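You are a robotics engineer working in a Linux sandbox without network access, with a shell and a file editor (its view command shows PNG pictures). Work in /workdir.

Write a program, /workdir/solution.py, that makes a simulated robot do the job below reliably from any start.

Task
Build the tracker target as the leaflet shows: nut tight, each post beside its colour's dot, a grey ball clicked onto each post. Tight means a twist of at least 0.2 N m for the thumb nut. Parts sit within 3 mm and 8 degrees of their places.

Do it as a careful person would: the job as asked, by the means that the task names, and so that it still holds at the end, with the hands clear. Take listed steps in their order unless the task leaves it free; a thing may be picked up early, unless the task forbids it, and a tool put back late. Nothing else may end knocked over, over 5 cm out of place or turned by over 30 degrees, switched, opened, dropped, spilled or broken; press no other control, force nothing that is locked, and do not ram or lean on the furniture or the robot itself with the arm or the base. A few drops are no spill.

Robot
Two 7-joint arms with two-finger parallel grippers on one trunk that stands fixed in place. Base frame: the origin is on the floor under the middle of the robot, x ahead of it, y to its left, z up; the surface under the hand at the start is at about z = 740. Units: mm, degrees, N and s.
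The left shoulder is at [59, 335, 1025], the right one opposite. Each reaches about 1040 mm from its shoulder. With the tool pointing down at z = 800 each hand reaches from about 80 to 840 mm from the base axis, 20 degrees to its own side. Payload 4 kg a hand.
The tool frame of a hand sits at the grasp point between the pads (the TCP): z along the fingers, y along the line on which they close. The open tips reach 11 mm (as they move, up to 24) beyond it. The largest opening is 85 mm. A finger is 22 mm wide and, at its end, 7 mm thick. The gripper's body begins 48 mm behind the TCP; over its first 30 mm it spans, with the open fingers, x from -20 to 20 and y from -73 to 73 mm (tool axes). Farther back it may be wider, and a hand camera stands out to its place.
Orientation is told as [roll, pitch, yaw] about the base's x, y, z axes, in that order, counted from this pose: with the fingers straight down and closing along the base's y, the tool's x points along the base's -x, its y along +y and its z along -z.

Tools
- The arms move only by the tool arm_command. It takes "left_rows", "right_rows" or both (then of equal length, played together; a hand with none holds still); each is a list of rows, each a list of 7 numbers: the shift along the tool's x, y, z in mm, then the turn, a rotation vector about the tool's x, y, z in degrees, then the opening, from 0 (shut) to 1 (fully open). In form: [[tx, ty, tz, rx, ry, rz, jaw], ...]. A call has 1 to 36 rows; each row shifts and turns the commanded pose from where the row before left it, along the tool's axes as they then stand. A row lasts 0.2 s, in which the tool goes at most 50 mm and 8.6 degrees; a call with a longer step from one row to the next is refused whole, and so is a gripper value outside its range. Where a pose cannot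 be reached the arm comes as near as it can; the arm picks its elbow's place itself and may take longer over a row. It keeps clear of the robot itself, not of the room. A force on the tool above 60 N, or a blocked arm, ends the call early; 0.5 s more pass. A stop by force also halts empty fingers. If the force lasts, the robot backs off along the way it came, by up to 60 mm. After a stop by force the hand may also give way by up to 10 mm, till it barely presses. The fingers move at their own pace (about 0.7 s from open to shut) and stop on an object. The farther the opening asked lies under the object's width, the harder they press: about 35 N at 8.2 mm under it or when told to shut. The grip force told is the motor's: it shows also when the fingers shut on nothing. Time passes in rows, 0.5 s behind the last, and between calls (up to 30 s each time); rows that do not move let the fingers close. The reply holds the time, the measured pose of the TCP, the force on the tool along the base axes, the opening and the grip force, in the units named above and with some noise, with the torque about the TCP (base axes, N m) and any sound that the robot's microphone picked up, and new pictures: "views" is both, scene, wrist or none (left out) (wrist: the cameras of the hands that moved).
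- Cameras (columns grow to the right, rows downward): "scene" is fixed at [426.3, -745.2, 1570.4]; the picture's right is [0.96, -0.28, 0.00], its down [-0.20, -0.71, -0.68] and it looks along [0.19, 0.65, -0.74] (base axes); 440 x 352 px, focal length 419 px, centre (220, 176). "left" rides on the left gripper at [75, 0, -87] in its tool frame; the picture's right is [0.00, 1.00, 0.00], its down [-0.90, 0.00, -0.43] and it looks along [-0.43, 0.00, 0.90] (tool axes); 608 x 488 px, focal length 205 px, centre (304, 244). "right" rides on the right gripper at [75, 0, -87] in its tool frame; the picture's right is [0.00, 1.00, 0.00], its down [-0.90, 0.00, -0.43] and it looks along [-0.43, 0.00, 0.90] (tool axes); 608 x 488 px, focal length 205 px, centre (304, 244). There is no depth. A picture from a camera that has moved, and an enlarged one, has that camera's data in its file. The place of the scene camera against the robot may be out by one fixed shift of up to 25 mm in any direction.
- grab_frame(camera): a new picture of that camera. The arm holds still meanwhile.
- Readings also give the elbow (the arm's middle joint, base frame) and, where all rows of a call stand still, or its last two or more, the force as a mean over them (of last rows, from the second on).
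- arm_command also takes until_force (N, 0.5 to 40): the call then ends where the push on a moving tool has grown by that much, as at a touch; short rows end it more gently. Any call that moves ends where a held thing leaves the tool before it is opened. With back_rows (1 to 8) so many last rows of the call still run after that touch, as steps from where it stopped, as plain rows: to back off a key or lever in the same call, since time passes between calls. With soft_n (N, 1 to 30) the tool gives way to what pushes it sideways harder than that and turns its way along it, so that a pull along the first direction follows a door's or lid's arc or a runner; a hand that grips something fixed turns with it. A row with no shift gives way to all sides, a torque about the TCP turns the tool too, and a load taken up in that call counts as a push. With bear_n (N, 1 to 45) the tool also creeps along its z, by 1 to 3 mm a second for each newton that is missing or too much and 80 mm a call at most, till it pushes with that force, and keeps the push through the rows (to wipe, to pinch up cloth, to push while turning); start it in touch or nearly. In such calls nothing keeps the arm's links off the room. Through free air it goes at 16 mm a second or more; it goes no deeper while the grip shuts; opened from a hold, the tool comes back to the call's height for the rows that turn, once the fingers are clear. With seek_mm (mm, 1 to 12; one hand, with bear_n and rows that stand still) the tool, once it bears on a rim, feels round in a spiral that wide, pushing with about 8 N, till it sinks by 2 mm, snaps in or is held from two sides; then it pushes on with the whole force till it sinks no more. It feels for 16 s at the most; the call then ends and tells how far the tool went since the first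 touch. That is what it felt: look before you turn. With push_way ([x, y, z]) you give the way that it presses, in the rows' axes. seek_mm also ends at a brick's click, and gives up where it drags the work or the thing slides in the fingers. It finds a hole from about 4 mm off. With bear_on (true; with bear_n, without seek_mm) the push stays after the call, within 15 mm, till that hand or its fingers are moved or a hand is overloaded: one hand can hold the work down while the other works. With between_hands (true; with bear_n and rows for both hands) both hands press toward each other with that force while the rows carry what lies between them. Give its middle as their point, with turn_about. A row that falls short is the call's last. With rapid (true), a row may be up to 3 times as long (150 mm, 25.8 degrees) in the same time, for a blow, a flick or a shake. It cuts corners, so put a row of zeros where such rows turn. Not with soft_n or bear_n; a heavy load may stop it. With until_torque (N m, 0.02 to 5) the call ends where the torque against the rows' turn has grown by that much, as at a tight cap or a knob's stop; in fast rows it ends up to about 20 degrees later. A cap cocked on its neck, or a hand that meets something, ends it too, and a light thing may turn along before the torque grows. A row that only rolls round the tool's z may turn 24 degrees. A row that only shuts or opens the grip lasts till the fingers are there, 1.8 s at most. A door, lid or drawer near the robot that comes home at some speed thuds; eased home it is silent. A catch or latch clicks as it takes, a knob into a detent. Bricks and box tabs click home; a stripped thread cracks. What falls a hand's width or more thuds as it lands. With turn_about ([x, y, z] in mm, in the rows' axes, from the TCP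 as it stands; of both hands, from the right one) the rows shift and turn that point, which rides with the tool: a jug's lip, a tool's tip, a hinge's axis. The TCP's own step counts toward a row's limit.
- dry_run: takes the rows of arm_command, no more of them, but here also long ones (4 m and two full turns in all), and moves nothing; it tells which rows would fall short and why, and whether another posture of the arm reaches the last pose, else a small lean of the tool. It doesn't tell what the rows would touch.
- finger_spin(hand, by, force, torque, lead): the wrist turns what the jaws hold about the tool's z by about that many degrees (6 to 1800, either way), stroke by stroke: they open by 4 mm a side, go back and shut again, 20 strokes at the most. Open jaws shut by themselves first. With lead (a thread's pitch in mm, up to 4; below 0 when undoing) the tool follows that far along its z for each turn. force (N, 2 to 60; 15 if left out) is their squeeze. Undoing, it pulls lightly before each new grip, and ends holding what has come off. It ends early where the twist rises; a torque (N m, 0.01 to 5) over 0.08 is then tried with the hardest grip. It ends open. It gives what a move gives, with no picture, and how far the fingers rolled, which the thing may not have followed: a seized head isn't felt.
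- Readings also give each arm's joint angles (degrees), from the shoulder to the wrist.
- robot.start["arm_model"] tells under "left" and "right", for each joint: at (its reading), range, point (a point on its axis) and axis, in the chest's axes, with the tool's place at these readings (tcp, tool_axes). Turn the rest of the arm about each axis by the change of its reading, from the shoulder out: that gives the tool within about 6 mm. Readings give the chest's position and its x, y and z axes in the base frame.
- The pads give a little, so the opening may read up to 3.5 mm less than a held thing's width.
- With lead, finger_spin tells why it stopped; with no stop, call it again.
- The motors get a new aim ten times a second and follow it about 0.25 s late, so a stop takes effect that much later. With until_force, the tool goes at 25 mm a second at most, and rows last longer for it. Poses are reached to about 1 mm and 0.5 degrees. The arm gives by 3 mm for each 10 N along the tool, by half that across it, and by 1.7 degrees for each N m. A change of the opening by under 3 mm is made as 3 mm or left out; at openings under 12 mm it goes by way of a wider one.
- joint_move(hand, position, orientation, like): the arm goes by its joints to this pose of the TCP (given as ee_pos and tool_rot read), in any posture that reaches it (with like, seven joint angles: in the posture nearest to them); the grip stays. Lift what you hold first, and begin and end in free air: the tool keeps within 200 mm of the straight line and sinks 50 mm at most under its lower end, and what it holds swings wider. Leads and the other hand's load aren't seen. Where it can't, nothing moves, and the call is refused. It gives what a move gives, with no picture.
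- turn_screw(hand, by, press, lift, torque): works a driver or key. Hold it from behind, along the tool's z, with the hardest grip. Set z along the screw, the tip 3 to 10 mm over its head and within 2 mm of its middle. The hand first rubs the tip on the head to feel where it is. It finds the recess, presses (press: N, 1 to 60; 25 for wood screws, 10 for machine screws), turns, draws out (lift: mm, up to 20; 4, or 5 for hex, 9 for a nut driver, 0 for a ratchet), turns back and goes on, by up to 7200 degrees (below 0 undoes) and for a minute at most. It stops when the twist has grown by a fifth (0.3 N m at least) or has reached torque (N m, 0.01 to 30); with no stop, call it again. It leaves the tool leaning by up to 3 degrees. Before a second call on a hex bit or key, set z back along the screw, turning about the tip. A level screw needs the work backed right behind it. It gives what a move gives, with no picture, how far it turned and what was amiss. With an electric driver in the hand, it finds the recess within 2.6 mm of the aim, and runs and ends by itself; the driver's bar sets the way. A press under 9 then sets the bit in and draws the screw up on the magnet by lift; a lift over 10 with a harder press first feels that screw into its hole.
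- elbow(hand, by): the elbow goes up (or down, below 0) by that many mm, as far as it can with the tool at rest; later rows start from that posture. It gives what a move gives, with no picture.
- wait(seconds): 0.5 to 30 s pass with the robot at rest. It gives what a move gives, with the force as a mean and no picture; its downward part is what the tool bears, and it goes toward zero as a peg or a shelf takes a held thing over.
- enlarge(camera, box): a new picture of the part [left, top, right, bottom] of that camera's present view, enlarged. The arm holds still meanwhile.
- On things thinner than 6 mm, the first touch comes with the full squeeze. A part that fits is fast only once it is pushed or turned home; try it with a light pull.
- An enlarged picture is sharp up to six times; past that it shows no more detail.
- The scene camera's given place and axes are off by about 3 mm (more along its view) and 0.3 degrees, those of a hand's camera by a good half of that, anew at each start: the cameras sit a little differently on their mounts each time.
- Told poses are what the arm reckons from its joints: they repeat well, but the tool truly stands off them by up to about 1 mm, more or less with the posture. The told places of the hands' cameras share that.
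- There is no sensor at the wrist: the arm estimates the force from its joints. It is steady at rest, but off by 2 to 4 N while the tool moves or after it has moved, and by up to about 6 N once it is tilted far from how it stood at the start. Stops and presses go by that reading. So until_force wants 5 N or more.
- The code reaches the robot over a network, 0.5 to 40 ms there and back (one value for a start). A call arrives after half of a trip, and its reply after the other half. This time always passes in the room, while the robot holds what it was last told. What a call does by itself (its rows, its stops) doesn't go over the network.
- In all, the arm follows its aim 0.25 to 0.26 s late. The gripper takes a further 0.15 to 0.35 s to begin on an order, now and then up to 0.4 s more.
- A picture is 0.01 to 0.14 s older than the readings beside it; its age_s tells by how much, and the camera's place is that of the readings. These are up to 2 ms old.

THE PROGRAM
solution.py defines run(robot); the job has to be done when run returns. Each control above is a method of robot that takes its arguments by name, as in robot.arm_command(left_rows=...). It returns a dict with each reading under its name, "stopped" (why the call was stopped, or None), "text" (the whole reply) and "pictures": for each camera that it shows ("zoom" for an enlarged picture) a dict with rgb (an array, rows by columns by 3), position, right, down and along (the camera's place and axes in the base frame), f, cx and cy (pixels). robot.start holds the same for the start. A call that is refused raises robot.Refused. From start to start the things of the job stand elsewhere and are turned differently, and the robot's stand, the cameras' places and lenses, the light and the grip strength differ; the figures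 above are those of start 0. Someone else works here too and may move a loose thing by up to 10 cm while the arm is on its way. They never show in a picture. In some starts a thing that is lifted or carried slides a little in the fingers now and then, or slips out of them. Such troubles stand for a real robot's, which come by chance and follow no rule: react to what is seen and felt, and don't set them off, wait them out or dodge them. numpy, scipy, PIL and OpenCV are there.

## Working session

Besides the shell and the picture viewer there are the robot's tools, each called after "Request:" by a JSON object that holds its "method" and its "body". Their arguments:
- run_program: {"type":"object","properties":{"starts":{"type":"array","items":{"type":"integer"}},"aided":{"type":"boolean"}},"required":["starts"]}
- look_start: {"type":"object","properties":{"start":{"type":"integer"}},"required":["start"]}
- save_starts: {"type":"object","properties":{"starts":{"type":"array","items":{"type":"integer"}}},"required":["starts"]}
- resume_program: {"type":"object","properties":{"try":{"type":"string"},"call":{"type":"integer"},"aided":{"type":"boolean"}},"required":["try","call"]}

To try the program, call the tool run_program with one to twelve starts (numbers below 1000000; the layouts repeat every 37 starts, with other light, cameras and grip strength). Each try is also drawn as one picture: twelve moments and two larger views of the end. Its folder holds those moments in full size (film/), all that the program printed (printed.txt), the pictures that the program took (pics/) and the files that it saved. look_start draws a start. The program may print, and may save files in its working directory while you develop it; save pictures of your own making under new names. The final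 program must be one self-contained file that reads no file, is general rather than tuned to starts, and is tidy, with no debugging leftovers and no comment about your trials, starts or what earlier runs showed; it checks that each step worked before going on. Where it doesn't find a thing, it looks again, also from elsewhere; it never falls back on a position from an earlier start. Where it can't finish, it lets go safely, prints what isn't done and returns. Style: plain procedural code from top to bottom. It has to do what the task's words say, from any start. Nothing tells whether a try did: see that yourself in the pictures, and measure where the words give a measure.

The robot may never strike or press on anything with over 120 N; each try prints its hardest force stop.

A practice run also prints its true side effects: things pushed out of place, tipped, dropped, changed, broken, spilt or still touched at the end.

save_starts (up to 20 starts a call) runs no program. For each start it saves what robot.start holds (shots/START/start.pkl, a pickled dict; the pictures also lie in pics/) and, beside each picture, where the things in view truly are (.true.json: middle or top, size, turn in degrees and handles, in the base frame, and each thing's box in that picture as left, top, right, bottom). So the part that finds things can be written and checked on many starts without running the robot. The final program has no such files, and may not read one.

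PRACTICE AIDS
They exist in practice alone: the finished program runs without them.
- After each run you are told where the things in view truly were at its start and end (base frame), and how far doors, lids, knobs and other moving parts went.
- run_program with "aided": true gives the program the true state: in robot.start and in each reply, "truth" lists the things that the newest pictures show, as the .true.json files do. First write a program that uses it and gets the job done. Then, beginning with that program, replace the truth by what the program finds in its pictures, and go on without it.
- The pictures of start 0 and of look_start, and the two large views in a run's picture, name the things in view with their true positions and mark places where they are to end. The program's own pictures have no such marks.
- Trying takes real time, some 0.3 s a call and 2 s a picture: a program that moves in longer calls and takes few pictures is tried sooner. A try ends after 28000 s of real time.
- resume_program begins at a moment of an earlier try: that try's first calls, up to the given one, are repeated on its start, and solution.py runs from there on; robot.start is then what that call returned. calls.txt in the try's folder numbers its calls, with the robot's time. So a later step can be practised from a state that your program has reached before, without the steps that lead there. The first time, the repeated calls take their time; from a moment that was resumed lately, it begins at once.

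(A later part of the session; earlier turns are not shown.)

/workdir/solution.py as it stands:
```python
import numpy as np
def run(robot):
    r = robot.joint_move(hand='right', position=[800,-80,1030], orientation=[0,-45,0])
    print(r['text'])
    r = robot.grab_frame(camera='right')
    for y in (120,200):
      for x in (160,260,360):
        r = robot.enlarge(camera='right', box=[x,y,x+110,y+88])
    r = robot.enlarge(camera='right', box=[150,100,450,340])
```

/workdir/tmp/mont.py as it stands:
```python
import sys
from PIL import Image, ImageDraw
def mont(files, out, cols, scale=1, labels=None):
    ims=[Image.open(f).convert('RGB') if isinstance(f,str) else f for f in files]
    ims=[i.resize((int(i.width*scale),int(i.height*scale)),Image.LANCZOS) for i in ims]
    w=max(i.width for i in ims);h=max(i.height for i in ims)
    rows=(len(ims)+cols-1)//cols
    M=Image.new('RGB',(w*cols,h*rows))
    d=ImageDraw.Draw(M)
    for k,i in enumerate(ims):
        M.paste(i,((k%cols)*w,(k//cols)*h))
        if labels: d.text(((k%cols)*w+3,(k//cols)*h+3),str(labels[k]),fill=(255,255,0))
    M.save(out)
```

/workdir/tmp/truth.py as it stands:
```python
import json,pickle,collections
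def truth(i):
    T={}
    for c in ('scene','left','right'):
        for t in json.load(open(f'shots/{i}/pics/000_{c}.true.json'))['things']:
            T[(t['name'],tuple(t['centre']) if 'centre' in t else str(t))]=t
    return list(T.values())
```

Request:
{"method": "run_program", "body": {"starts": [0]}}

```text
start 0: the program ran to its end; ended at 3 s after 9 calls; force stops 0; side effects: none; picture: runs/005_start0/film.png
truly, at the start (base frame, mm): short spacer middle [600.0, 195.0, 750.0], turned -64.0 degrees; four-armed star middle [869.0, 206.0, 748.0], turned 10.0 degrees; long spacer middle [599.0, -123.0, 755.0], turned 125.0 degrees; two-armed bar middle [824.0, -42.0, 748.0], turned 178.0 degrees; long post middle [737.0, 255.0, 784.0], turned -90.0 degrees; medium post middle [683.0, 205.0, 774.0], turned -90.0 degrees; short post middle [585.0, 86.0, 760.0], turned -7.0 degrees; medium post middle [737.0, 205.0, 774.0], turned -90.0 degrees; long post middle [737.0, 155.0, 784.0], turned -90.0 degrees; short post middle [520.0, 332.0, 760.0], turned 151.0 degrees; thumb nut middle [799.0, -197.0, 747.0], turned 132.0 degrees; marker ball middle [637.0, -203.0, 752.0], turned 83.0 degrees; marker ball middle [537.0, -338.0, 752.0], turned -130.0 degrees; marker ball middle [715.0, -412.0, 760.0], turned -172.0 degrees; marker ball middle [693.0, -199.0, 752.0], turned -55.0 degrees; marker ball middle [659.0, -268.0, 752.0], turned -74.0 degrees
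truly, at the end (base frame, mm): short spacer middle [600.0, 195.0, 750.0], turned -64.0 degrees; four-armed star middle [869.0, 206.0, 748.0], turned 10.0 degrees; long spacer middle [599.0, -123.0, 755.0], turned 125.0 degrees; two-armed bar middle [824.0, -42.0, 748.0], turned 178.0 degrees; long post middle [737.0, 255.0, 784.0], turned -90.0 degrees; medium post middle [683.0, 205.0, 774.0], turned -90.0 degrees; short post middle [585.0, 86.0, 760.0], turned -7.0 degrees; medium post middle [737.0, 205.0, 774.0], turned -90.0 degrees; long post middle [737.0, 155.0, 784.0], turned -90.0 degrees; short post middle [520.0, 332.0, 760.0], turned 151.0 degrees; thumb nut middle [799.0, -197.0, 747.0], turned 132.0 degrees; marker ball middle [637.0, -203.0, 752.0], turned 83.0 degrees; marker ball middle [537.0, -338.0, 752.0], turned -130.0 degrees; marker ball middle [715.0, -412.0, 760.0], turned -172.0 degrees; marker ball middle [693.0, -199.0, 752.0], turned -55.0 degrees; marker ball middle [659.0, -268.0, 752.0], turned -74.0 degrees
time: 3.0
left_ee_pos: [492.4, 229.5, 995.4]
left_tool_rot: [-0.1, 0.0, 0.0]
left_force: [0.1, -0.1, -0.7]
left_wrist_torque: [0.12, 0.15, -0.03]
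left_width: 85.3
left_grasp_force: 0.1
left_joint angles: [-12.4, 25.6, -37.7, 89.1, 16.2, 70.9, 152.1]
left_elbow: [231.8, 375.2, 1405.9]
right_ee_pos: [800.1, -79.3, 1029.9]
right_tool_rot: [0.2, -44.8, -0.2]
right_force: [3.1, 2.6, 1.2]
right_wrist_torque: [-0.09, 0.13, -0.47]
right_width: 85.3
right_grasp_force: 0.0
right_joint angles: [9.1, 46.2, -35.9, 64.5, 65.2, 47.7, 118.3]
right_elbow: [358.0, -289.0, 1318.9]
chest position: [0.1, 0.1, 1024.6]
chest axes: [[1.0, 0.0001, 0.0], [-0.0001, 1.0, 0.0], [0.0, 0.0, 1.0]]
```

```bash
cd /workdir; ls runs/005_start0/pics; python3 -c "
from PIL import Image
Image.open('runs/005_start0/pics/009_zoom.png').rotate(180).resize((1216,976),Image.LANCZOS).save('tmp/a.png')"
```

```text
000_left.json
000_left.png
000_right.json
000_right.png
000_scene.json
000_scene.png
002_right.json
002_right.png
003_zoom.json
003_zoom.png
004_zoom.json
004_zoom.png
005_zoom.json
005_zoom.png
006_zoom.json
006_zoom.png
007_zoom.json
007_zoom.png
008_zoom.json
008_zoom.png
009_zoom.json
009_zoom.png
```

View /workdir/tmp/a.png

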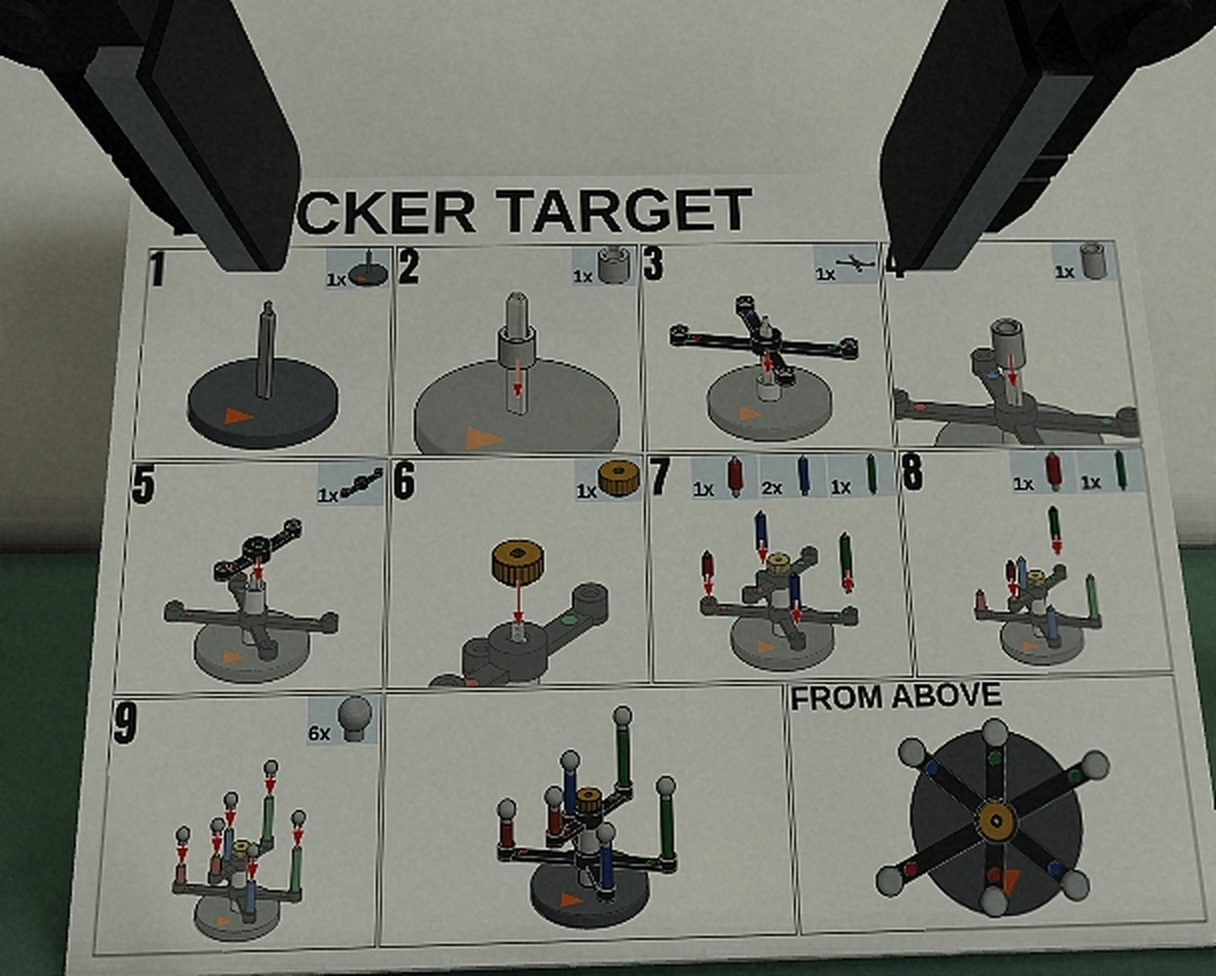

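```bash
cd /workdir; python3 -c "
import sys; sys.path.insert(0,'tmp')
from mont import *
ims=[Image.open(f'runs/005_start0/pics/00{i}_zoom.png').rotate(180) for i in (8,7,6,5,4,3)]
mont(ims,'tmp/a.png',3)"
```

```text
(no output)
```

View /workdir/tmp/a.png

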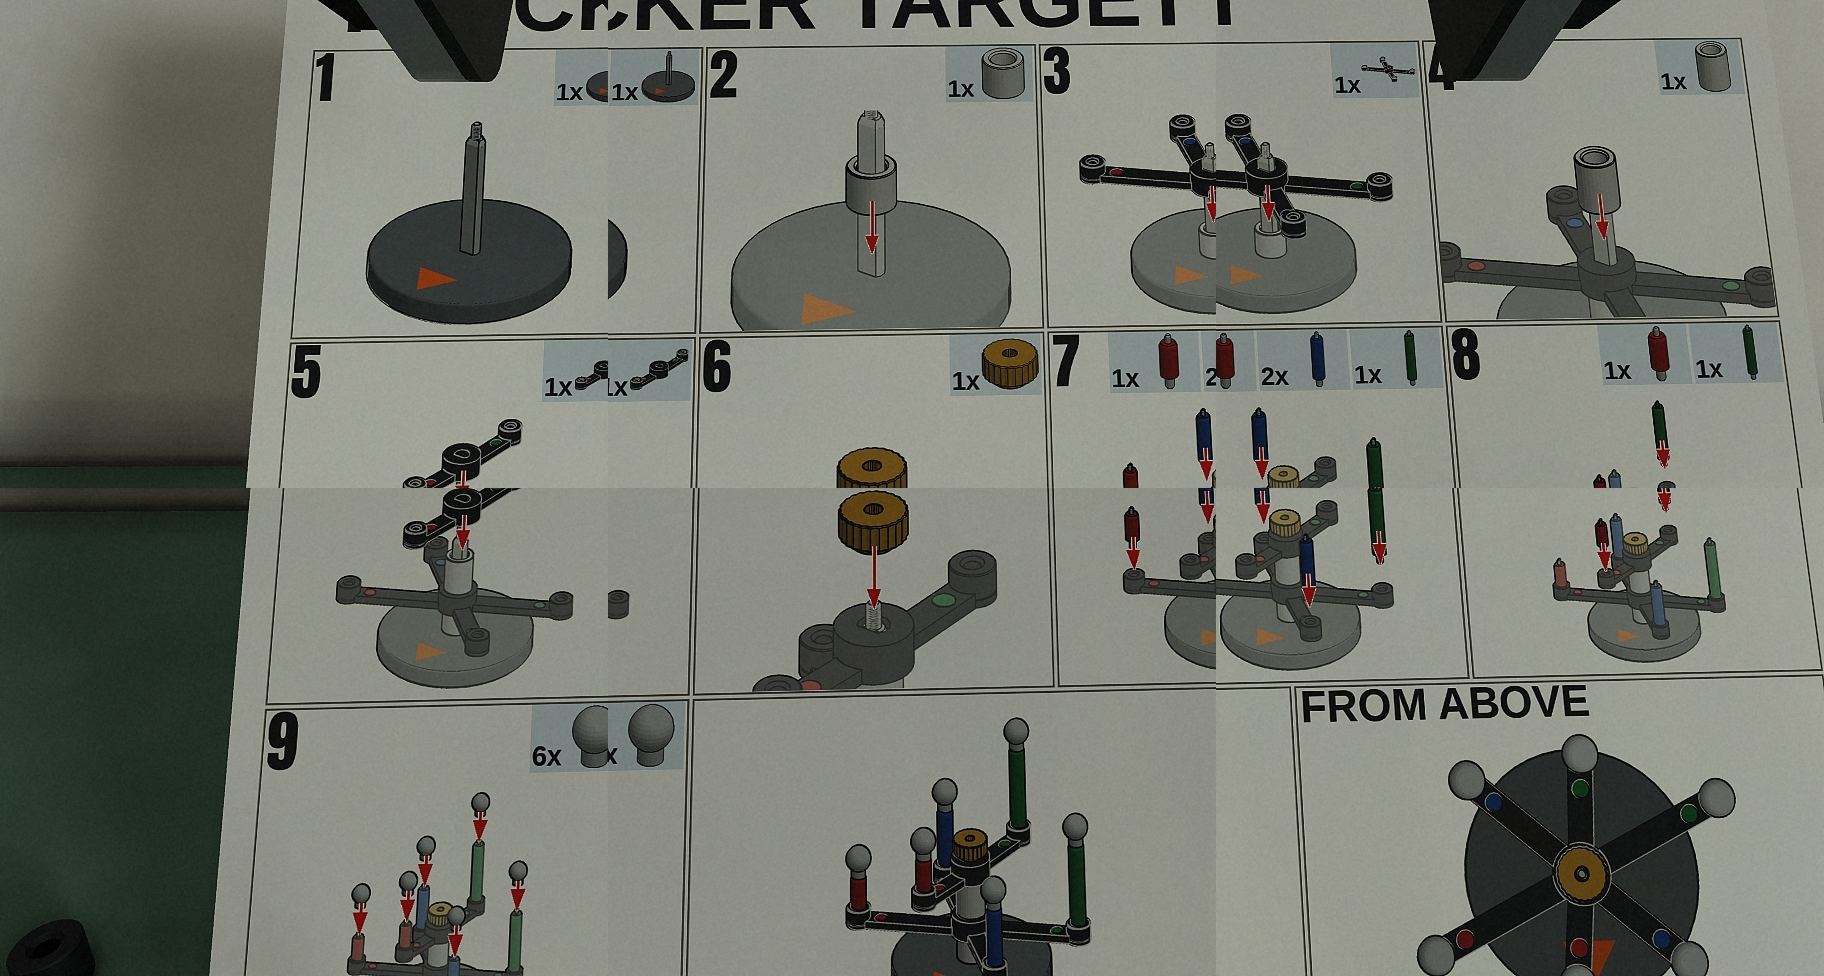

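```bash
cd /workdir; python3 -c "
import sys; sys.path.insert(0,'tmp')
from truth import *
for i in range(37):
    T=truth(i)
    print(i,[(t['name'],t['centre'],t['yaw'],t['tilt']) for t in T if t['tilt']], [t['centre'][:2] for t in T if t['name']=='medium post'])
"
cat > tmp/lib0.py <<'E'
import numpy as np
from scipy.spatial.transform import Rotation as Rot
R0 = np.diag([-1.0, 1.0, -1.0])
S = {}
def rot_of(rpy): return Rot.from_euler('xyz', rpy, degrees=True).as_matrix() @ R0
def pose(h): return np.array(S['r'][h+'_ee_pos']), rot_of(S['r'][h+'_tool_rot'])
def move(robot, h, p, R, jaw, step=40, turn=8, **kw):
    p0, Rc = pose(h)
    rv = Rot.from_matrix(Rc.T @ R).as_rotvec(degrees=True)
    n = int(max(1, np.ceil(np.linalg.norm(p - p0) / step), np.ceil(np.linalg.norm(rv) / turn)))
    rows = []
    for k in range(n):
        rows.append([*(Rc.T @ (np.array(p) - p0) / n), *(rv / n), jaw])
        Rc = Rc @ Rot.from_rotvec(rv / n, degrees=True).as_matrix()
    rows = [[float(v) for v in r] for r in rows]
    for a in range(0, n, 36):
        S['r'] = robot.arm_command(**{h+'_rows': rows[a:a+36]}, **kw)
    q, Q = pose(h)
    print('move', h, np.round(p,1), 'err', np.round(q-p,2), np.round(Rot.from_matrix(Q@R.T).as_rotvec(degrees=True),2), S['r']['stopped'], S['r']['time'], S['r'][h+'_force'], S['r'][h+'_width'])
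    return S['r']
def project(pic, p):
    d = np.asarray(p) - pic['position']
    return np.array([d @ pic['right'], d @ pic['down']]) / (d @ pic['along']) * pic['f'] + [pic['cx'], pic['cy']]
CAM = np.array([75., 0, -87]); AL = np.array([-0.43, 0, 0.903])
def zoom_at(robot, h, p, half):
    q, Q = pose(h)
    c = q + Q @ CAM
    pic = dict(position=c, right=Q@[0,1,0], down=Q@[-.903,0,-.43], along=Q@AL, f=205.2, cx=304, cy=244)
    u = project(pic, p); s = max(50.7, half * 205.2 / ((p - c) @ pic['along']))
    return robot.enlarge(camera=h, box=[int(u[0]-s), int(u[1]-s*.8), int(u[0]+s), int(u[1]+s*.8)])['pictures']['zoom']
E
cat tmp/lib0.py > solution.py; cat >> solution.py <<'E'
def run(robot):
    S['r'] = robot.start
    def view(h, p, half, dx=75, dz=70, yaw=0):
        R = rot_of([0,0,yaw])
        p = np.array(p, float)
        move(robot, h, p + R @ [-dx, 0, -dz], R, 1)
        zoom_at(robot, h, p, half)
    view('right', [715,-70,800], 70, 75, 70)
    view('right', [715,-70,800], 70, 0, 70)
    view('right', [824,-42,756], 75, 75, 110)
    view('right', [799,-197,755], 20, 75, 70)
    view('right', [715,-412,755], 90, 75, 70)
    view('right', [659,-268,755], 20, 0, 40)
    view('right', [599,-123,755], 20, 0, 60)
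    move(robot,'right',np.array([450,-300,950.]),rot_of([0,0,0]),1)
    view('left', [869,206,756], 95, 75, 130)
    view('left', [710,205,790], 95, 20, 90)
    view('left', [585,86,760], 25, 0, 50)
    view('left', [600,195,760], 25, 75, 40)
E
```

```text
0 [] [[683.0, 205.0], [737.0, 205.0]]
1 [] [[633.0, 255.0], [687.0, 255.0]]
2 [('marker ball', [546.0, -320.0, 748.0], -14.0, 74)] [[583.0, 255.0], [637.0, 255.0]]
3 [] [[533.0, 155.0], [587.0, 155.0]]
4 [] [[533.0, 305.0], [587.0, 305.0]]
5 [] [[583.0, 255.0], [637.0, 255.0]]
6 [] [[633.0, 255.0], [687.0, 255.0]]
7 [] [[583.0, 305.0], [637.0, 305.0]]
8 [] [[583.0, 255.0], [637.0, 255.0]]
9 [('marker ball', [593.0, -164.0, 748.0], -167.0, 74)] [[583.0, 305.0], [637.0, 305.0]]
10 [] [[583.0, 155.0], [637.0, 155.0]]
11 [] [[533.0, 305.0], [587.0, 305.0]]
12 [] [[583.0, 305.0], [637.0, 305.0]]
13 [] [[633.0, 155.0], [687.0, 155.0]]
14 [] [[583.0, 155.0], [637.0, 155.0]]
15 [] [[583.0, 205.0], [637.0, 205.0]]
16 [('short post', [561.0, 239.0, 746.0], -1.0, 90)] [[533.0, 355.0], [587.0, 355.0]]
17 [] [[533.0, 205.0], [587.0, 205.0]]
18 [] [[633.0, 255.0], [687.0, 255.0]]
19 [] [[633.0, 255.0], [687.0, 255.0]]
20 [] [[533.0, 155.0], [587.0, 155.0]]
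21 [] [[633.0, 255.0], [687.0, 255.0]]
22 [] [[533.0, 155.0], [587.0, 155.0]]
23 [] [[583.0, 205.0], [637.0, 205.0]]
24 [] [[533.0, 305.0], [587.0, 305.0]]
25 [('marker ball', [447.0, -320.0, 748.0], -119.0, 74)] [[533.0, 305.0], [587.0, 305.0]]
26 [] [[633.0, 205.0], [687.0, 205.0]]
27 [] [[533.0, 155.0], [587.0, 155.0]]
28 [] [[533.0, 205.0], [587.0, 205.0]]
29 [] [[583.0, 355.0], [637.0, 355.0]]
30 [] [[533.0, 255.0], [587.0, 255.0]]
31 [] [[533.0, 205.0], [587.0, 205.0]]
32 [] [[583.0, 305.0], [637.0, 305.0]]
33 [] [[633.0, 355.0], [687.0, 355.0]]
34 [('marker ball', [455.0, -493.0, 748.0], 71.0, 74)] [[533.0, 155.0], [587.0, 155.0]]
35 [] [[583.0, 305.0], [637.0, 305.0]]
36 [('marker ball', [732.0, -310.0, 748.0], 25.0, 75)] [[583.0, 305.0], [637.0, 305.0]]
```

Request:
{"method": "run_program", "body": {"starts": [0]}}

```text
start 0: the program ran to its end; ended at 23 s after 23 calls; force stops 0; side effects: none; picture: runs/006_start0/film.png
truly, at the start (base frame, mm): short spacer middle [600.0, 195.0, 750.0], turned -64.0 degrees; four-armed star middle [869.0, 206.0, 748.0], turned 10.0 degrees; long spacer middle [599.0, -123.0, 755.0], turned 125.0 degrees; two-armed bar middle [824.0, -42.0, 748.0], turned 178.0 degrees; long post middle [737.0, 255.0, 784.0], turned -90.0 degrees; medium post middle [683.0, 205.0, 774.0], turned -90.0 degrees; short post middle [585.0, 86.0, 760.0], turned -7.0 degrees; medium post middle [737.0, 205.0, 774.0], turned -90.0 degrees; long post middle [737.0, 155.0, 784.0], turned -90.0 degrees; short post middle [520.0, 332.0, 760.0], turned 151.0 degrees; thumb nut middle [799.0, -197.0, 747.0], turned 132.0 degrees; marker ball middle [637.0, -203.0, 752.0], turned 83.0 degrees; marker ball middle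 [537.0, -338.0, 752.0], turned -130.0 degrees; marker ball middle [715.0, -412.0, 760.0], turned -172.0 degrees; marker ball middle [693.0, -199.0, 752.0], turned -55.0 degrees; marker ball middle [659.0, -268.0, 752.0], turned -74.0 degrees
truly, at the end (base frame, mm): short spacer middle [600.0, 195.0, 750.0], turned -64.0 degrees; four-armed star middle [869.0, 206.0, 748.0], turned 10.0 degrees; long spacer middle [599.0, -123.0, 755.0], turned 125.0 degrees; two-armed bar middle [824.0, -42.0, 748.0], turned 178.0 degrees; long post middle [737.0, 255.0, 784.0], turned -90.0 degrees; medium post middle [683.0, 205.0, 774.0], turned -90.0 degrees; short post middle [585.0, 86.0, 760.0], turned -7.0 degrees; medium post middle [737.0, 205.0, 774.0], turned -90.0 degrees; long post middle [737.0, 155.0, 784.0], turned -90.0 degrees; short post middle [520.0, 332.0, 760.0], turned 151.0 degrees; thumb nut middle [799.0, -197.0, 747.0], turned 132.0 degrees; marker ball middle [637.0, -203.0, 752.0], turned 83.0 degrees; marker ball middle [537.0, -338.0, 752.0], turned -130.0 degrees; marker ball middle [715.0, -412.0, 760.0], turned -172.0 degrees; marker ball middle [693.0, -199.0, 752.0], turned -55.0 degrees; marker ball middle [659.0, -268.0, 752.0], turned -74.0 degrees
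move right [790. -70. 870.] err [-56.1 -34.9  35.3] [0. 0. 0.] None 3.0 [-0.1, 0.7, 1.0] 85.3
move right [715. -70. 870.] err [ 1.1 -1.   0.5] [-0.2 -0.1 -0.1] None 4.2 [-0.4, -0.6, 0.4] 85.3
move right [899. -42. 866.] err [-167.6  -26.2    4.2] [ 0.1 -0.5 -0.1] None 5.3 [0.6, 0.0, -0.5] 85.3
move right [ 874. -197.  825.] err [-136.8  121.9   43. ] [ 0.3 -0.8 -0.1] None 6.3 [1.0, 0.3, 0.3] 85.3
move right [ 790. -412.  825.] err [-7.5 38.7  3.1] [ 0.  -0.3  0. ] None 10.5 [0.3, 0.6, 1.1] 85.3
move right [ 659. -268.  795.] err [ 0.1  0.1 -0.2] [-0.1 -0.5 -0. ] None 12.4 [-0.2, 1.6, -1.2] 85.3
move right [ 599. -123.  815.] err [0.2 0.  1.5] [-0.2  0.3 -0.1] None 13.8 [1.2, 0.4, 0.7] 85.3
move right [ 450. -300.  950.] err [ 0.4 -1.5 -1.1] [ 0.4 -0.4  0. ] None 15.8 [0.3, 0.4, -0.2] 85.3
move left [944. 206. 886.] err [-189.6   10.2   45.1] [-0.1 -0.1 -0. ] None 18.6 [-1.1, -0.5, 0.5] 85.3
move left [730. 205. 880.] err [-0.2 -0.2  0.9] [ 0.  -0.2  0. ] None 20.1 [-0.2, -0.1, 0.3] 85.3
move left [585.  86. 810.] err [ 0.3  0.2 -0.3] [ 0.1 -0.3  0. ] None 21.9 [1.2, 0.7, 0.5] 85.3
move left [675. 195. 800.] err [-0.2 -0.5 -1.4] [-0.1  0.5  0. ] None 23.3 [-0.8, 1.1, -1.3] 85.3
```

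```bash
cd /workdir; python3 -c "
import sys,glob; sys.path.insert(0,'tmp')
from mont import *
f=sorted(glob.glob('runs/006_start0/pics/*zoom.png'))
mont(f[:6],'tmp/a.png',3);mont(f[6:],'tmp/b.png',3)"
```

```text
(no output)
```

View /workdir/tmp/a.png

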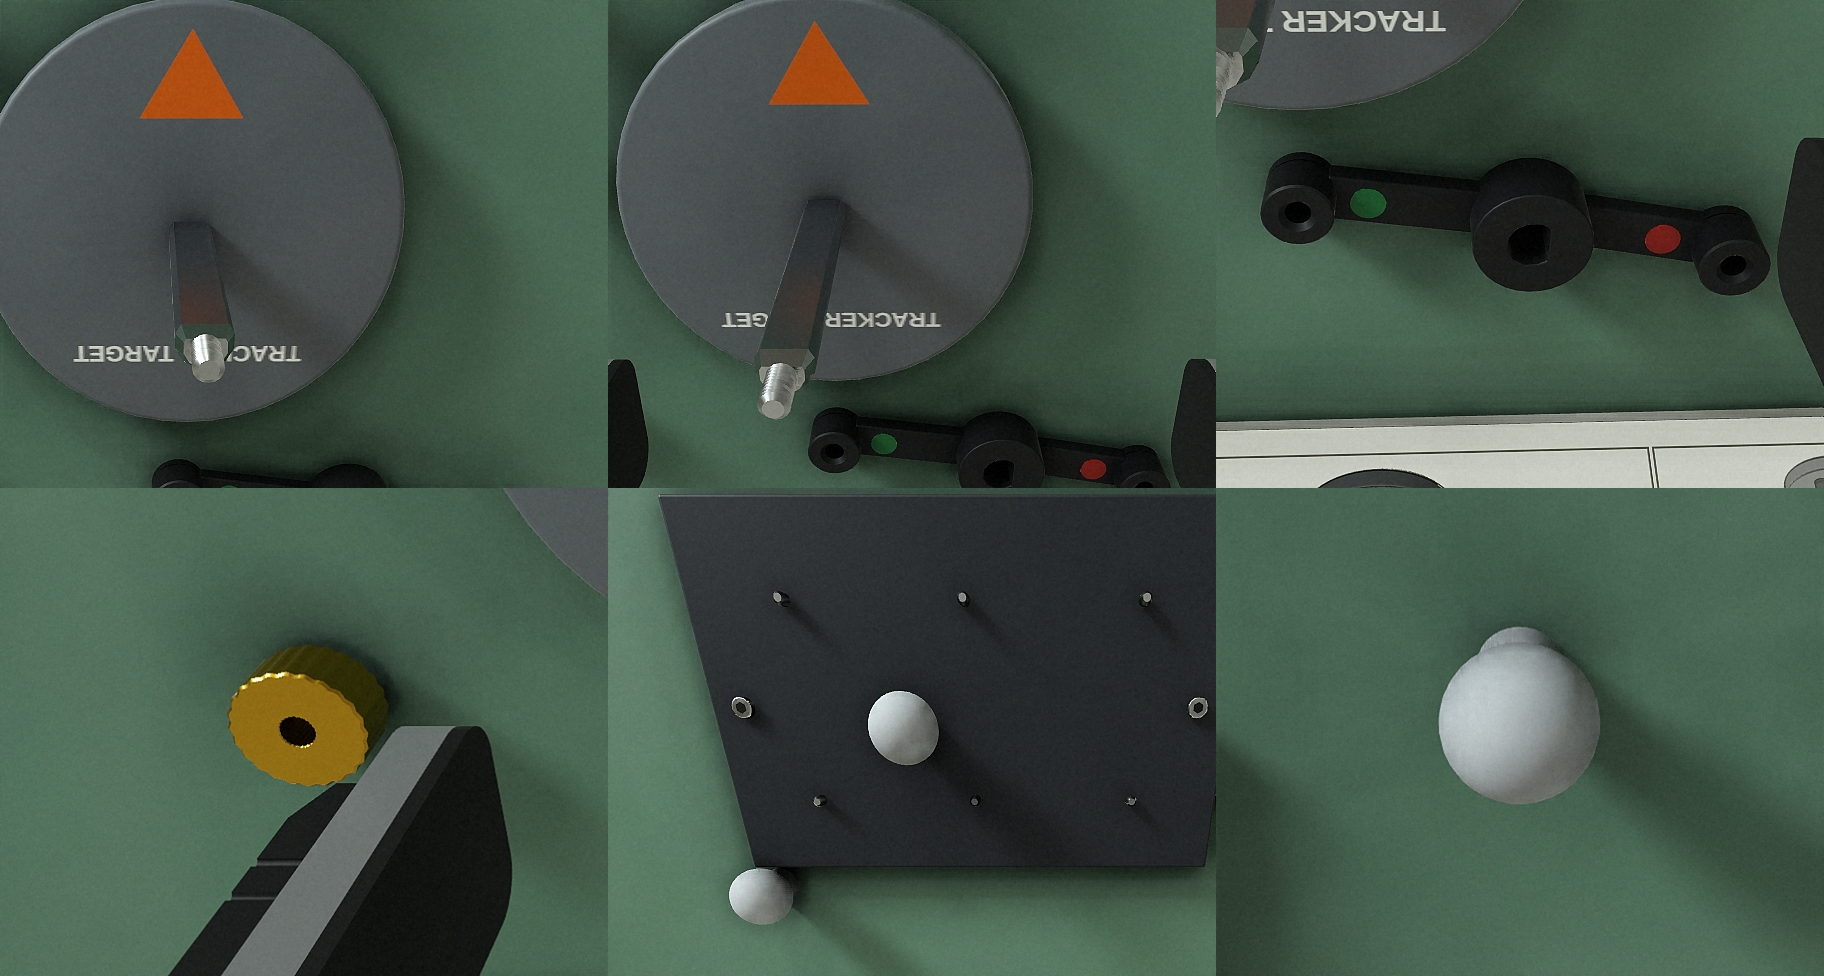

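View /workdir/tmp/b.png

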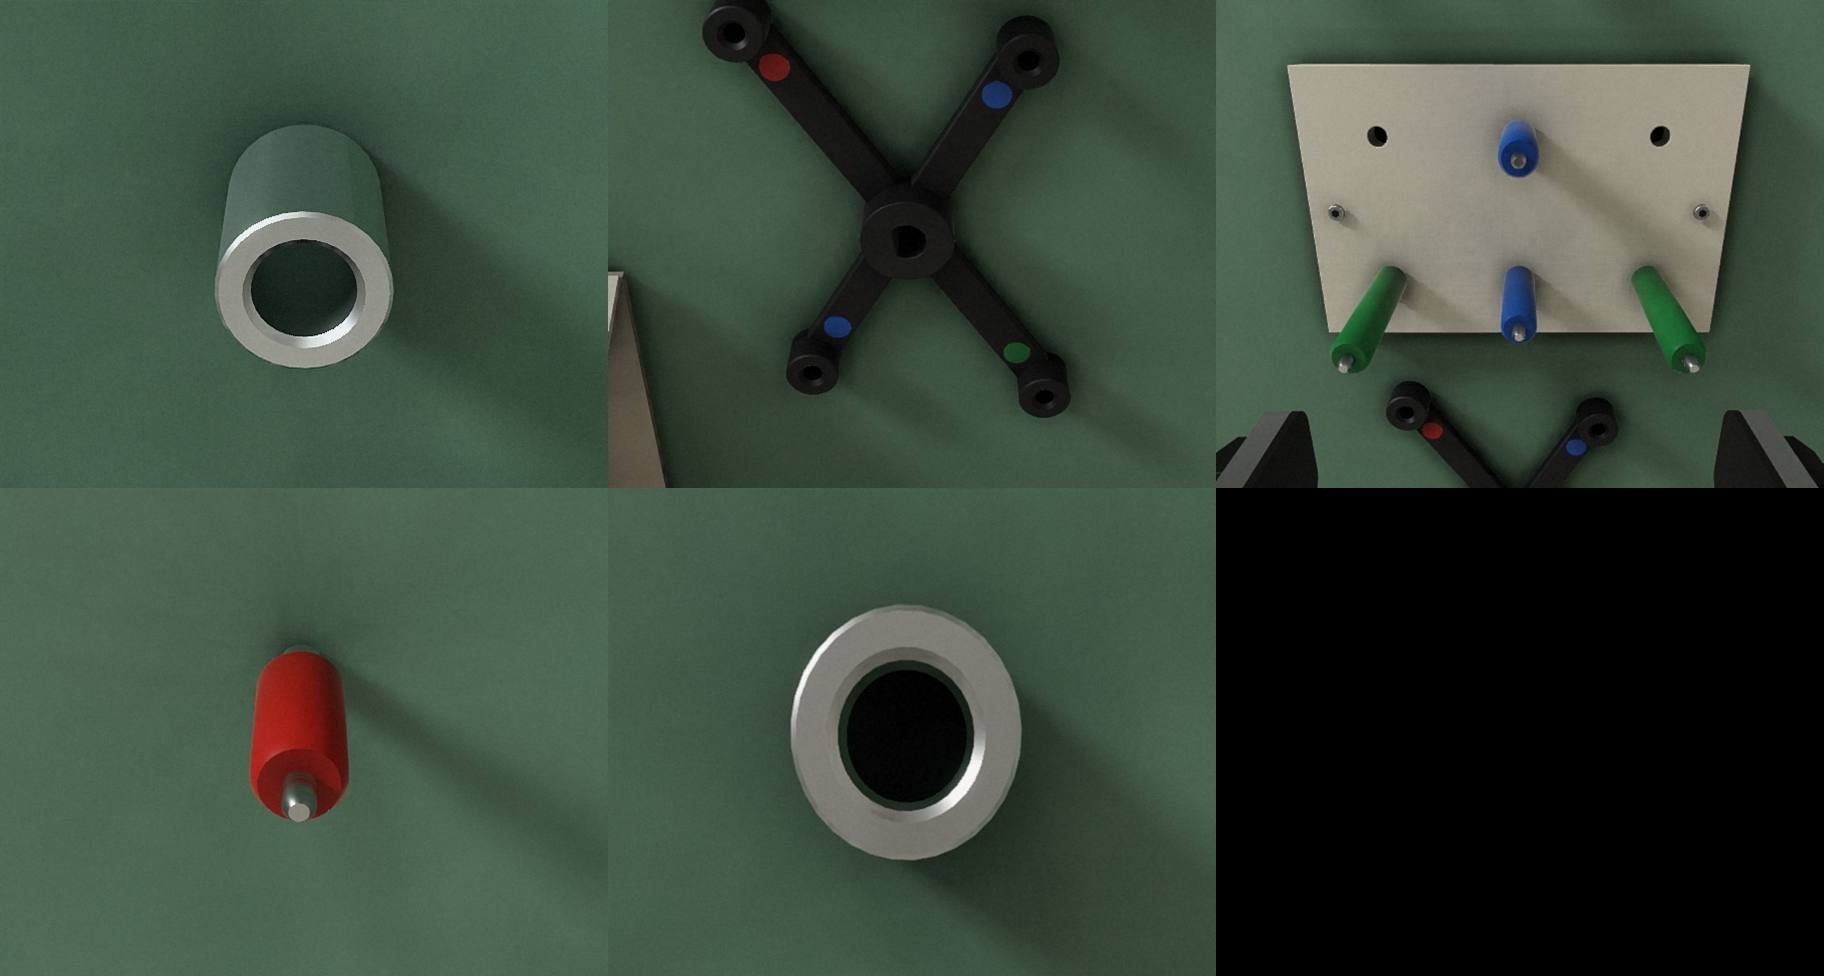

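```bash
cd /workdir; cat > tmp/geo.py <<'E'
import numpy as np, cv2, json, pickle
from PIL import Image
def load(path):
    d=json.load(open(path.replace('.png','.json')))
    p={k:(np.array(v) if isinstance(v,list) else v) for k,v in d.items()}
    p['rgb']=np.array(Image.open(path).convert('RGB')); return p
def project(pic,p):
    d=np.asarray(p,float)-pic['position']
    return np.stack([d@pic['right'],d@pic['down']],-1)/(d@pic['along'])[...,None]*pic['f']+[pic['cx'],pic['cy']]
def ray(pic,u):
    u=np.asarray(u,float)
    return pic['along']+((u[...,0]-pic['cx'])/pic['f'])[...,None]*pic['right']+((u[...,1]-pic['cy'])/pic['f'])[...,None]*pic['down']
def hit(pic,u,z):
    r=ray(pic,u); return pic['position']+r*((z-pic['position'][2])/r[...,2])[...,None]
def ortho(pic,c,z,half,res):
    g=np.arange(-half,half,res)+res/2
    X,Y=np.meshgrid(c[0]-g,c[1]-g,indexing='ij')
    u=project(pic,np.stack([X,Y,np.full_like(X,z)],-1)).astype(np.float32)-0.5
    return cv2.remap(pic['rgb'],u[...,0],u[...,1],cv2.INTER_LINEAR)
E
python3 -c "
import sys; sys.path.insert(0,'tmp')
from geo import *; from truth import *; from mont import *
ims=[]
for i in range(37):
    T=truth(i); m=np.mean([t['centre'][:2] for t in T if t['name']=='medium post'],0)
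    out=[]
    for c in ('scene','left','right'):
        p=load(f'shots/{i}/pics/000_{c}.png')
        h=cv2.cvtColor(p['rgb'],cv2.COLOR_RGB2HSV)
        k=((h[...,0]>=5)&(h[...,0]<=13)&(h[...,1]>150)&(h[...,2]>70)).astype(np.uint8)
        n,l,st,ce=cv2.connectedComponentsWithStats(k)
        for j in range(1,n):
            w=hit(p,ce[j]+.5,752)
            if st[j,4]>6 and np.linalg.norm(w[:2]-m-[-30,-260])<150: out.append((c,np.round(w[:2]).tolist(),np.round(w[:2]-m).tolist()))
    print(i,m,out)
    if i<12: ims.append(Image.fromarray(ortho(load(f'shots/{i}/pics/000_scene.png'),m+[0,-260],740,500,2)))
mont(ims,'tmp/a.png',4)
"
```

```text
0 [710. 205.] [('scene', [692.0, -75.0], [-18.0, -280.0]), ('left', [687.0, -97.0], [-23.0, -302.0]), ('right', [690.0, -94.0], [-20.0, -299.0])]
1 [660. 255.] [('scene', [629.0, -28.0], [-31.0, -283.0]), ('left', [637.0, -48.0], [-23.0, -303.0]), ('right', [638.0, -45.0], [-22.0, -300.0])]
2 [610. 255.] [('scene', [592.0, -33.0], [-18.0, -288.0]), ('left', [484.0, 30.0], [-126.0, -225.0]), ('left', [590.0, -47.0], [-20.0, -302.0]), ('right', [589.0, -42.0], [-21.0, -297.0])]
3 [560. 155.] [('scene', [463.0, 1.0], [-97.0, -154.0]), ('scene', [539.0, -123.0], [-21.0, -278.0]), ('left', [479.0, -35.0], [-81.0, -190.0]), ('right', [465.0, -36.0], [-95.0, -191.0]), ('right', [469.0, -8.0], [-91.0, -163.0]), ('right', [540.0, -141.0], [-20.0, -296.0])]
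4 [560. 305.] [('scene', [541.0, -15.0], [-19.0, -320.0]), ('left', [540.0, 3.0], [-20.0, -302.0]), ('right', [538.0, 8.0], [-22.0, -297.0])]
5 [610. 255.] [('left', [590.0, -47.0], [-20.0, -302.0]), ('right', [591.0, -41.0], [-19.0, -296.0])]
6 [660. 255.] [('scene', [651.0, -35.0], [-9.0, -290.0]), ('right', [639.0, -44.0], [-21.0, -299.0])]
7 [610. 305.] [('scene', [592.0, 133.0], [-18.0, -172.0]), ('scene', [592.0, -4.0], [-18.0, -309.0]), ('left', [589.0, 0.0], [-21.0, -305.0]), ('right', [589.0, 7.0], [-21.0, -298.0])]
8 [610. 255.] [('scene', [583.0, -47.0], [-27.0, -302.0]), ('left', [434.0, -6.0], [-176.0, -261.0]), ('left', [591.0, -48.0], [-19.0, -303.0]), ('right', [439.0, 17.0], [-171.0, -238.0]), ('right', [586.0, -44.0], [-24.0, -299.0])]
9 [610. 305.] [('scene', [588.0, -9.0], [-22.0, -314.0]), ('left', [589.0, 6.0], [-21.0, -299.0]), ('right', [589.0, 10.0], [-21.0, -295.0])]
10 [610. 155.] [('scene', [601.0, -115.0], [-9.0, -270.0]), ('left', [590.0, -152.0], [-20.0, -307.0]), ('right', [589.0, -144.0], [-21.0, -299.0])]
11 [560. 305.] [('scene', [541.0, 26.0], [-19.0, -279.0]), ('left', [539.0, 1.0], [-21.0, -304.0]), ('right', [538.0, 3.0], [-22.0, -302.0]), ('right', [553.0, 151.0], [-7.0, -154.0])]
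12 [610. 305.] [('scene', [589.0, 17.0], [-21.0, -288.0]), ('left', [587.0, 4.0], [-23.0, -301.0]), ('right', [590.0, 6.0], [-20.0, -299.0])]
13 [660. 155.] [('scene', [642.0, -111.0], [-18.0, -266.0]), ('left', [642.0, -149.0], [-18.0, -304.0]), ('right', [640.0, -142.0], [-20.0, -297.0])]
14 [610. 155.] [('scene', [599.0, -170.0], [-11.0, -325.0]), ('left', [535.0, -38.0], [-75.0, -193.0]), ('left', [592.0, -151.0], [-18.0, -306.0]), ('right', [526.0, -21.0], [-84.0, -176.0]), ('right', [536.0, -21.0], [-74.0, -176.0]), ('right', [592.0, -139.0], [-18.0, -294.0])]
15 [610. 205.] [('scene', [600.0, -103.0], [-10.0, -308.0]), ('scene', [550.0, 82.0], [-60.0, -123.0]), ('left', [590.0, -96.0], [-20.0, -301.0]), ('right', [588.0, -94.0], [-22.0, -299.0])]
16 [560. 355.] [('scene', [534.0, 36.0], [-26.0, -319.0]), ('left', [541.0, 52.0], [-19.0, -303.0]), ('left', [566.0, 235.0], [6.0, -120.0]), ('right', [536.0, 58.0], [-24.0, -297.0]), ('right', [561.0, 237.0], [1.0, -118.0])]
17 [560. 205.] [('scene', [562.0, -36.0], [2.0, -241.0]), ('left', [535.0, -100.0], [-25.0, -305.0]), ('right', [430.0, -13.0], [-130.0, -218.0]), ('right', [539.0, -93.0], [-21.0, -298.0])]
18 [660. 255.] [('scene', [644.0, -37.0], [-16.0, -292.0]), ('left', [639.0, -49.0], [-21.0, -304.0]), ('right', [639.0, -40.0], [-21.0, -295.0])]
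19 [660. 255.] [('scene', [652.0, -17.0], [-8.0, -272.0]), ('left', [641.0, -51.0], [-19.0, -306.0]), ('right', [638.0, -43.0], [-22.0, -298.0])]
20 [560. 155.] [('left', [537.0, -148.0], [-23.0, -303.0]), ('right', [538.0, -143.0], [-22.0, -298.0])]
21 [660. 255.] [('scene', [655.0, 4.0], [-5.0, -251.0]), ('left', [638.0, -45.0], [-22.0, -300.0]), ('right', [642.0, -40.0], [-18.0, -295.0])]
22 [560. 155.] [('scene', [536.0, -140.0], [-24.0, -295.0]), ('left', [537.0, -150.0], [-23.0, -305.0]), ('right', [537.0, -146.0], [-23.0, -301.0])]
23 [610. 205.] [('scene', [587.0, -117.0], [-23.0, -322.0]), ('left', [591.0, -94.0], [-19.0, -299.0]), ('right', [590.0, -95.0], [-20.0, -300.0])]
24 [560. 305.] [('scene', [550.0, -12.0], [-10.0, -317.0]), ('left', [538.0, 1.0], [-22.0, -304.0]), ('right', [536.0, 6.0], [-24.0, -299.0])]
25 [560. 305.] [('scene', [565.0, -31.0], [5.0, -336.0]), ('left', [540.0, -1.0], [-20.0, -306.0]), ('right', [536.0, 10.0], [-24.0, -295.0])]
26 [660. 205.] [('scene', [635.0, -116.0], [-25.0, -321.0]), ('left', [641.0, -100.0], [-19.0, -305.0]), ('right', [638.0, -89.0], [-22.0, -294.0])]
27 [560. 155.] [('scene', [549.0, -124.0], [-11.0, -279.0]), ('left', [537.0, -146.0], [-23.0, -301.0]), ('right', [538.0, -141.0], [-22.0, -296.0])]
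28 [560. 205.] [('scene', [548.0, -79.0], [-12.0, -284.0]), ('left', [539.0, -94.0], [-21.0, -299.0]), ('right', [539.0, -90.0], [-21.0, -295.0])]
29 [610. 355.] [('scene', [585.0, 37.0], [-25.0, -318.0]), ('left', [587.0, 52.0], [-23.0, -303.0]), ('right', [588.0, 58.0], [-22.0, -297.0])]
30 [560. 255.] [('scene', [555.0, -63.0], [-5.0, -318.0]), ('left', [538.0, -46.0], [-22.0, -301.0]), ('left', [593.0, 97.0], [33.0, -158.0]), ('right', [537.0, -42.0], [-23.0, -297.0]), ('right', [591.0, 112.0], [31.0, -143.0]), ('right', [599.0, 107.0], [39.0, -148.0])]
31 [560. 205.] [('scene', [544.0, -65.0], [-16.0, -270.0]), ('left', [542.0, -94.0], [-18.0, -299.0]), ('right', [539.0, -92.0], [-21.0, -297.0])]
32 [610. 305.] [('left', [592.0, -1.0], [-18.0, -306.0]), ('right', [592.0, 10.0], [-18.0, -295.0])]
33 [660. 355.] [('scene', [644.0, 30.0], [-16.0, -325.0]), ('left', [641.0, 52.0], [-19.0, -303.0]), ('right', [640.0, 57.0], [-20.0, -298.0])]
34 [560. 155.] [('scene', [542.0, -171.0], [-18.0, -326.0]), ('scene', [466.0, 29.0], [-94.0, -126.0]), ('left', [536.0, -151.0], [-24.0, -306.0]), ('right', [538.0, -140.0], [-22.0, -295.0])]
35 [610. 305.] [('scene', [590.0, 13.0], [-20.0, -292.0]), ('left', [588.0, 5.0], [-22.0, -300.0]), ('right', [590.0, 7.0], [-20.0, -298.0])]
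36 [610. 305.] [('scene', [605.0, -23.0], [-5.0, -328.0]), ('left', [588.0, 1.0], [-22.0, -304.0]), ('right', [586.0, 5.0], [-24.0, -300.0])]
```

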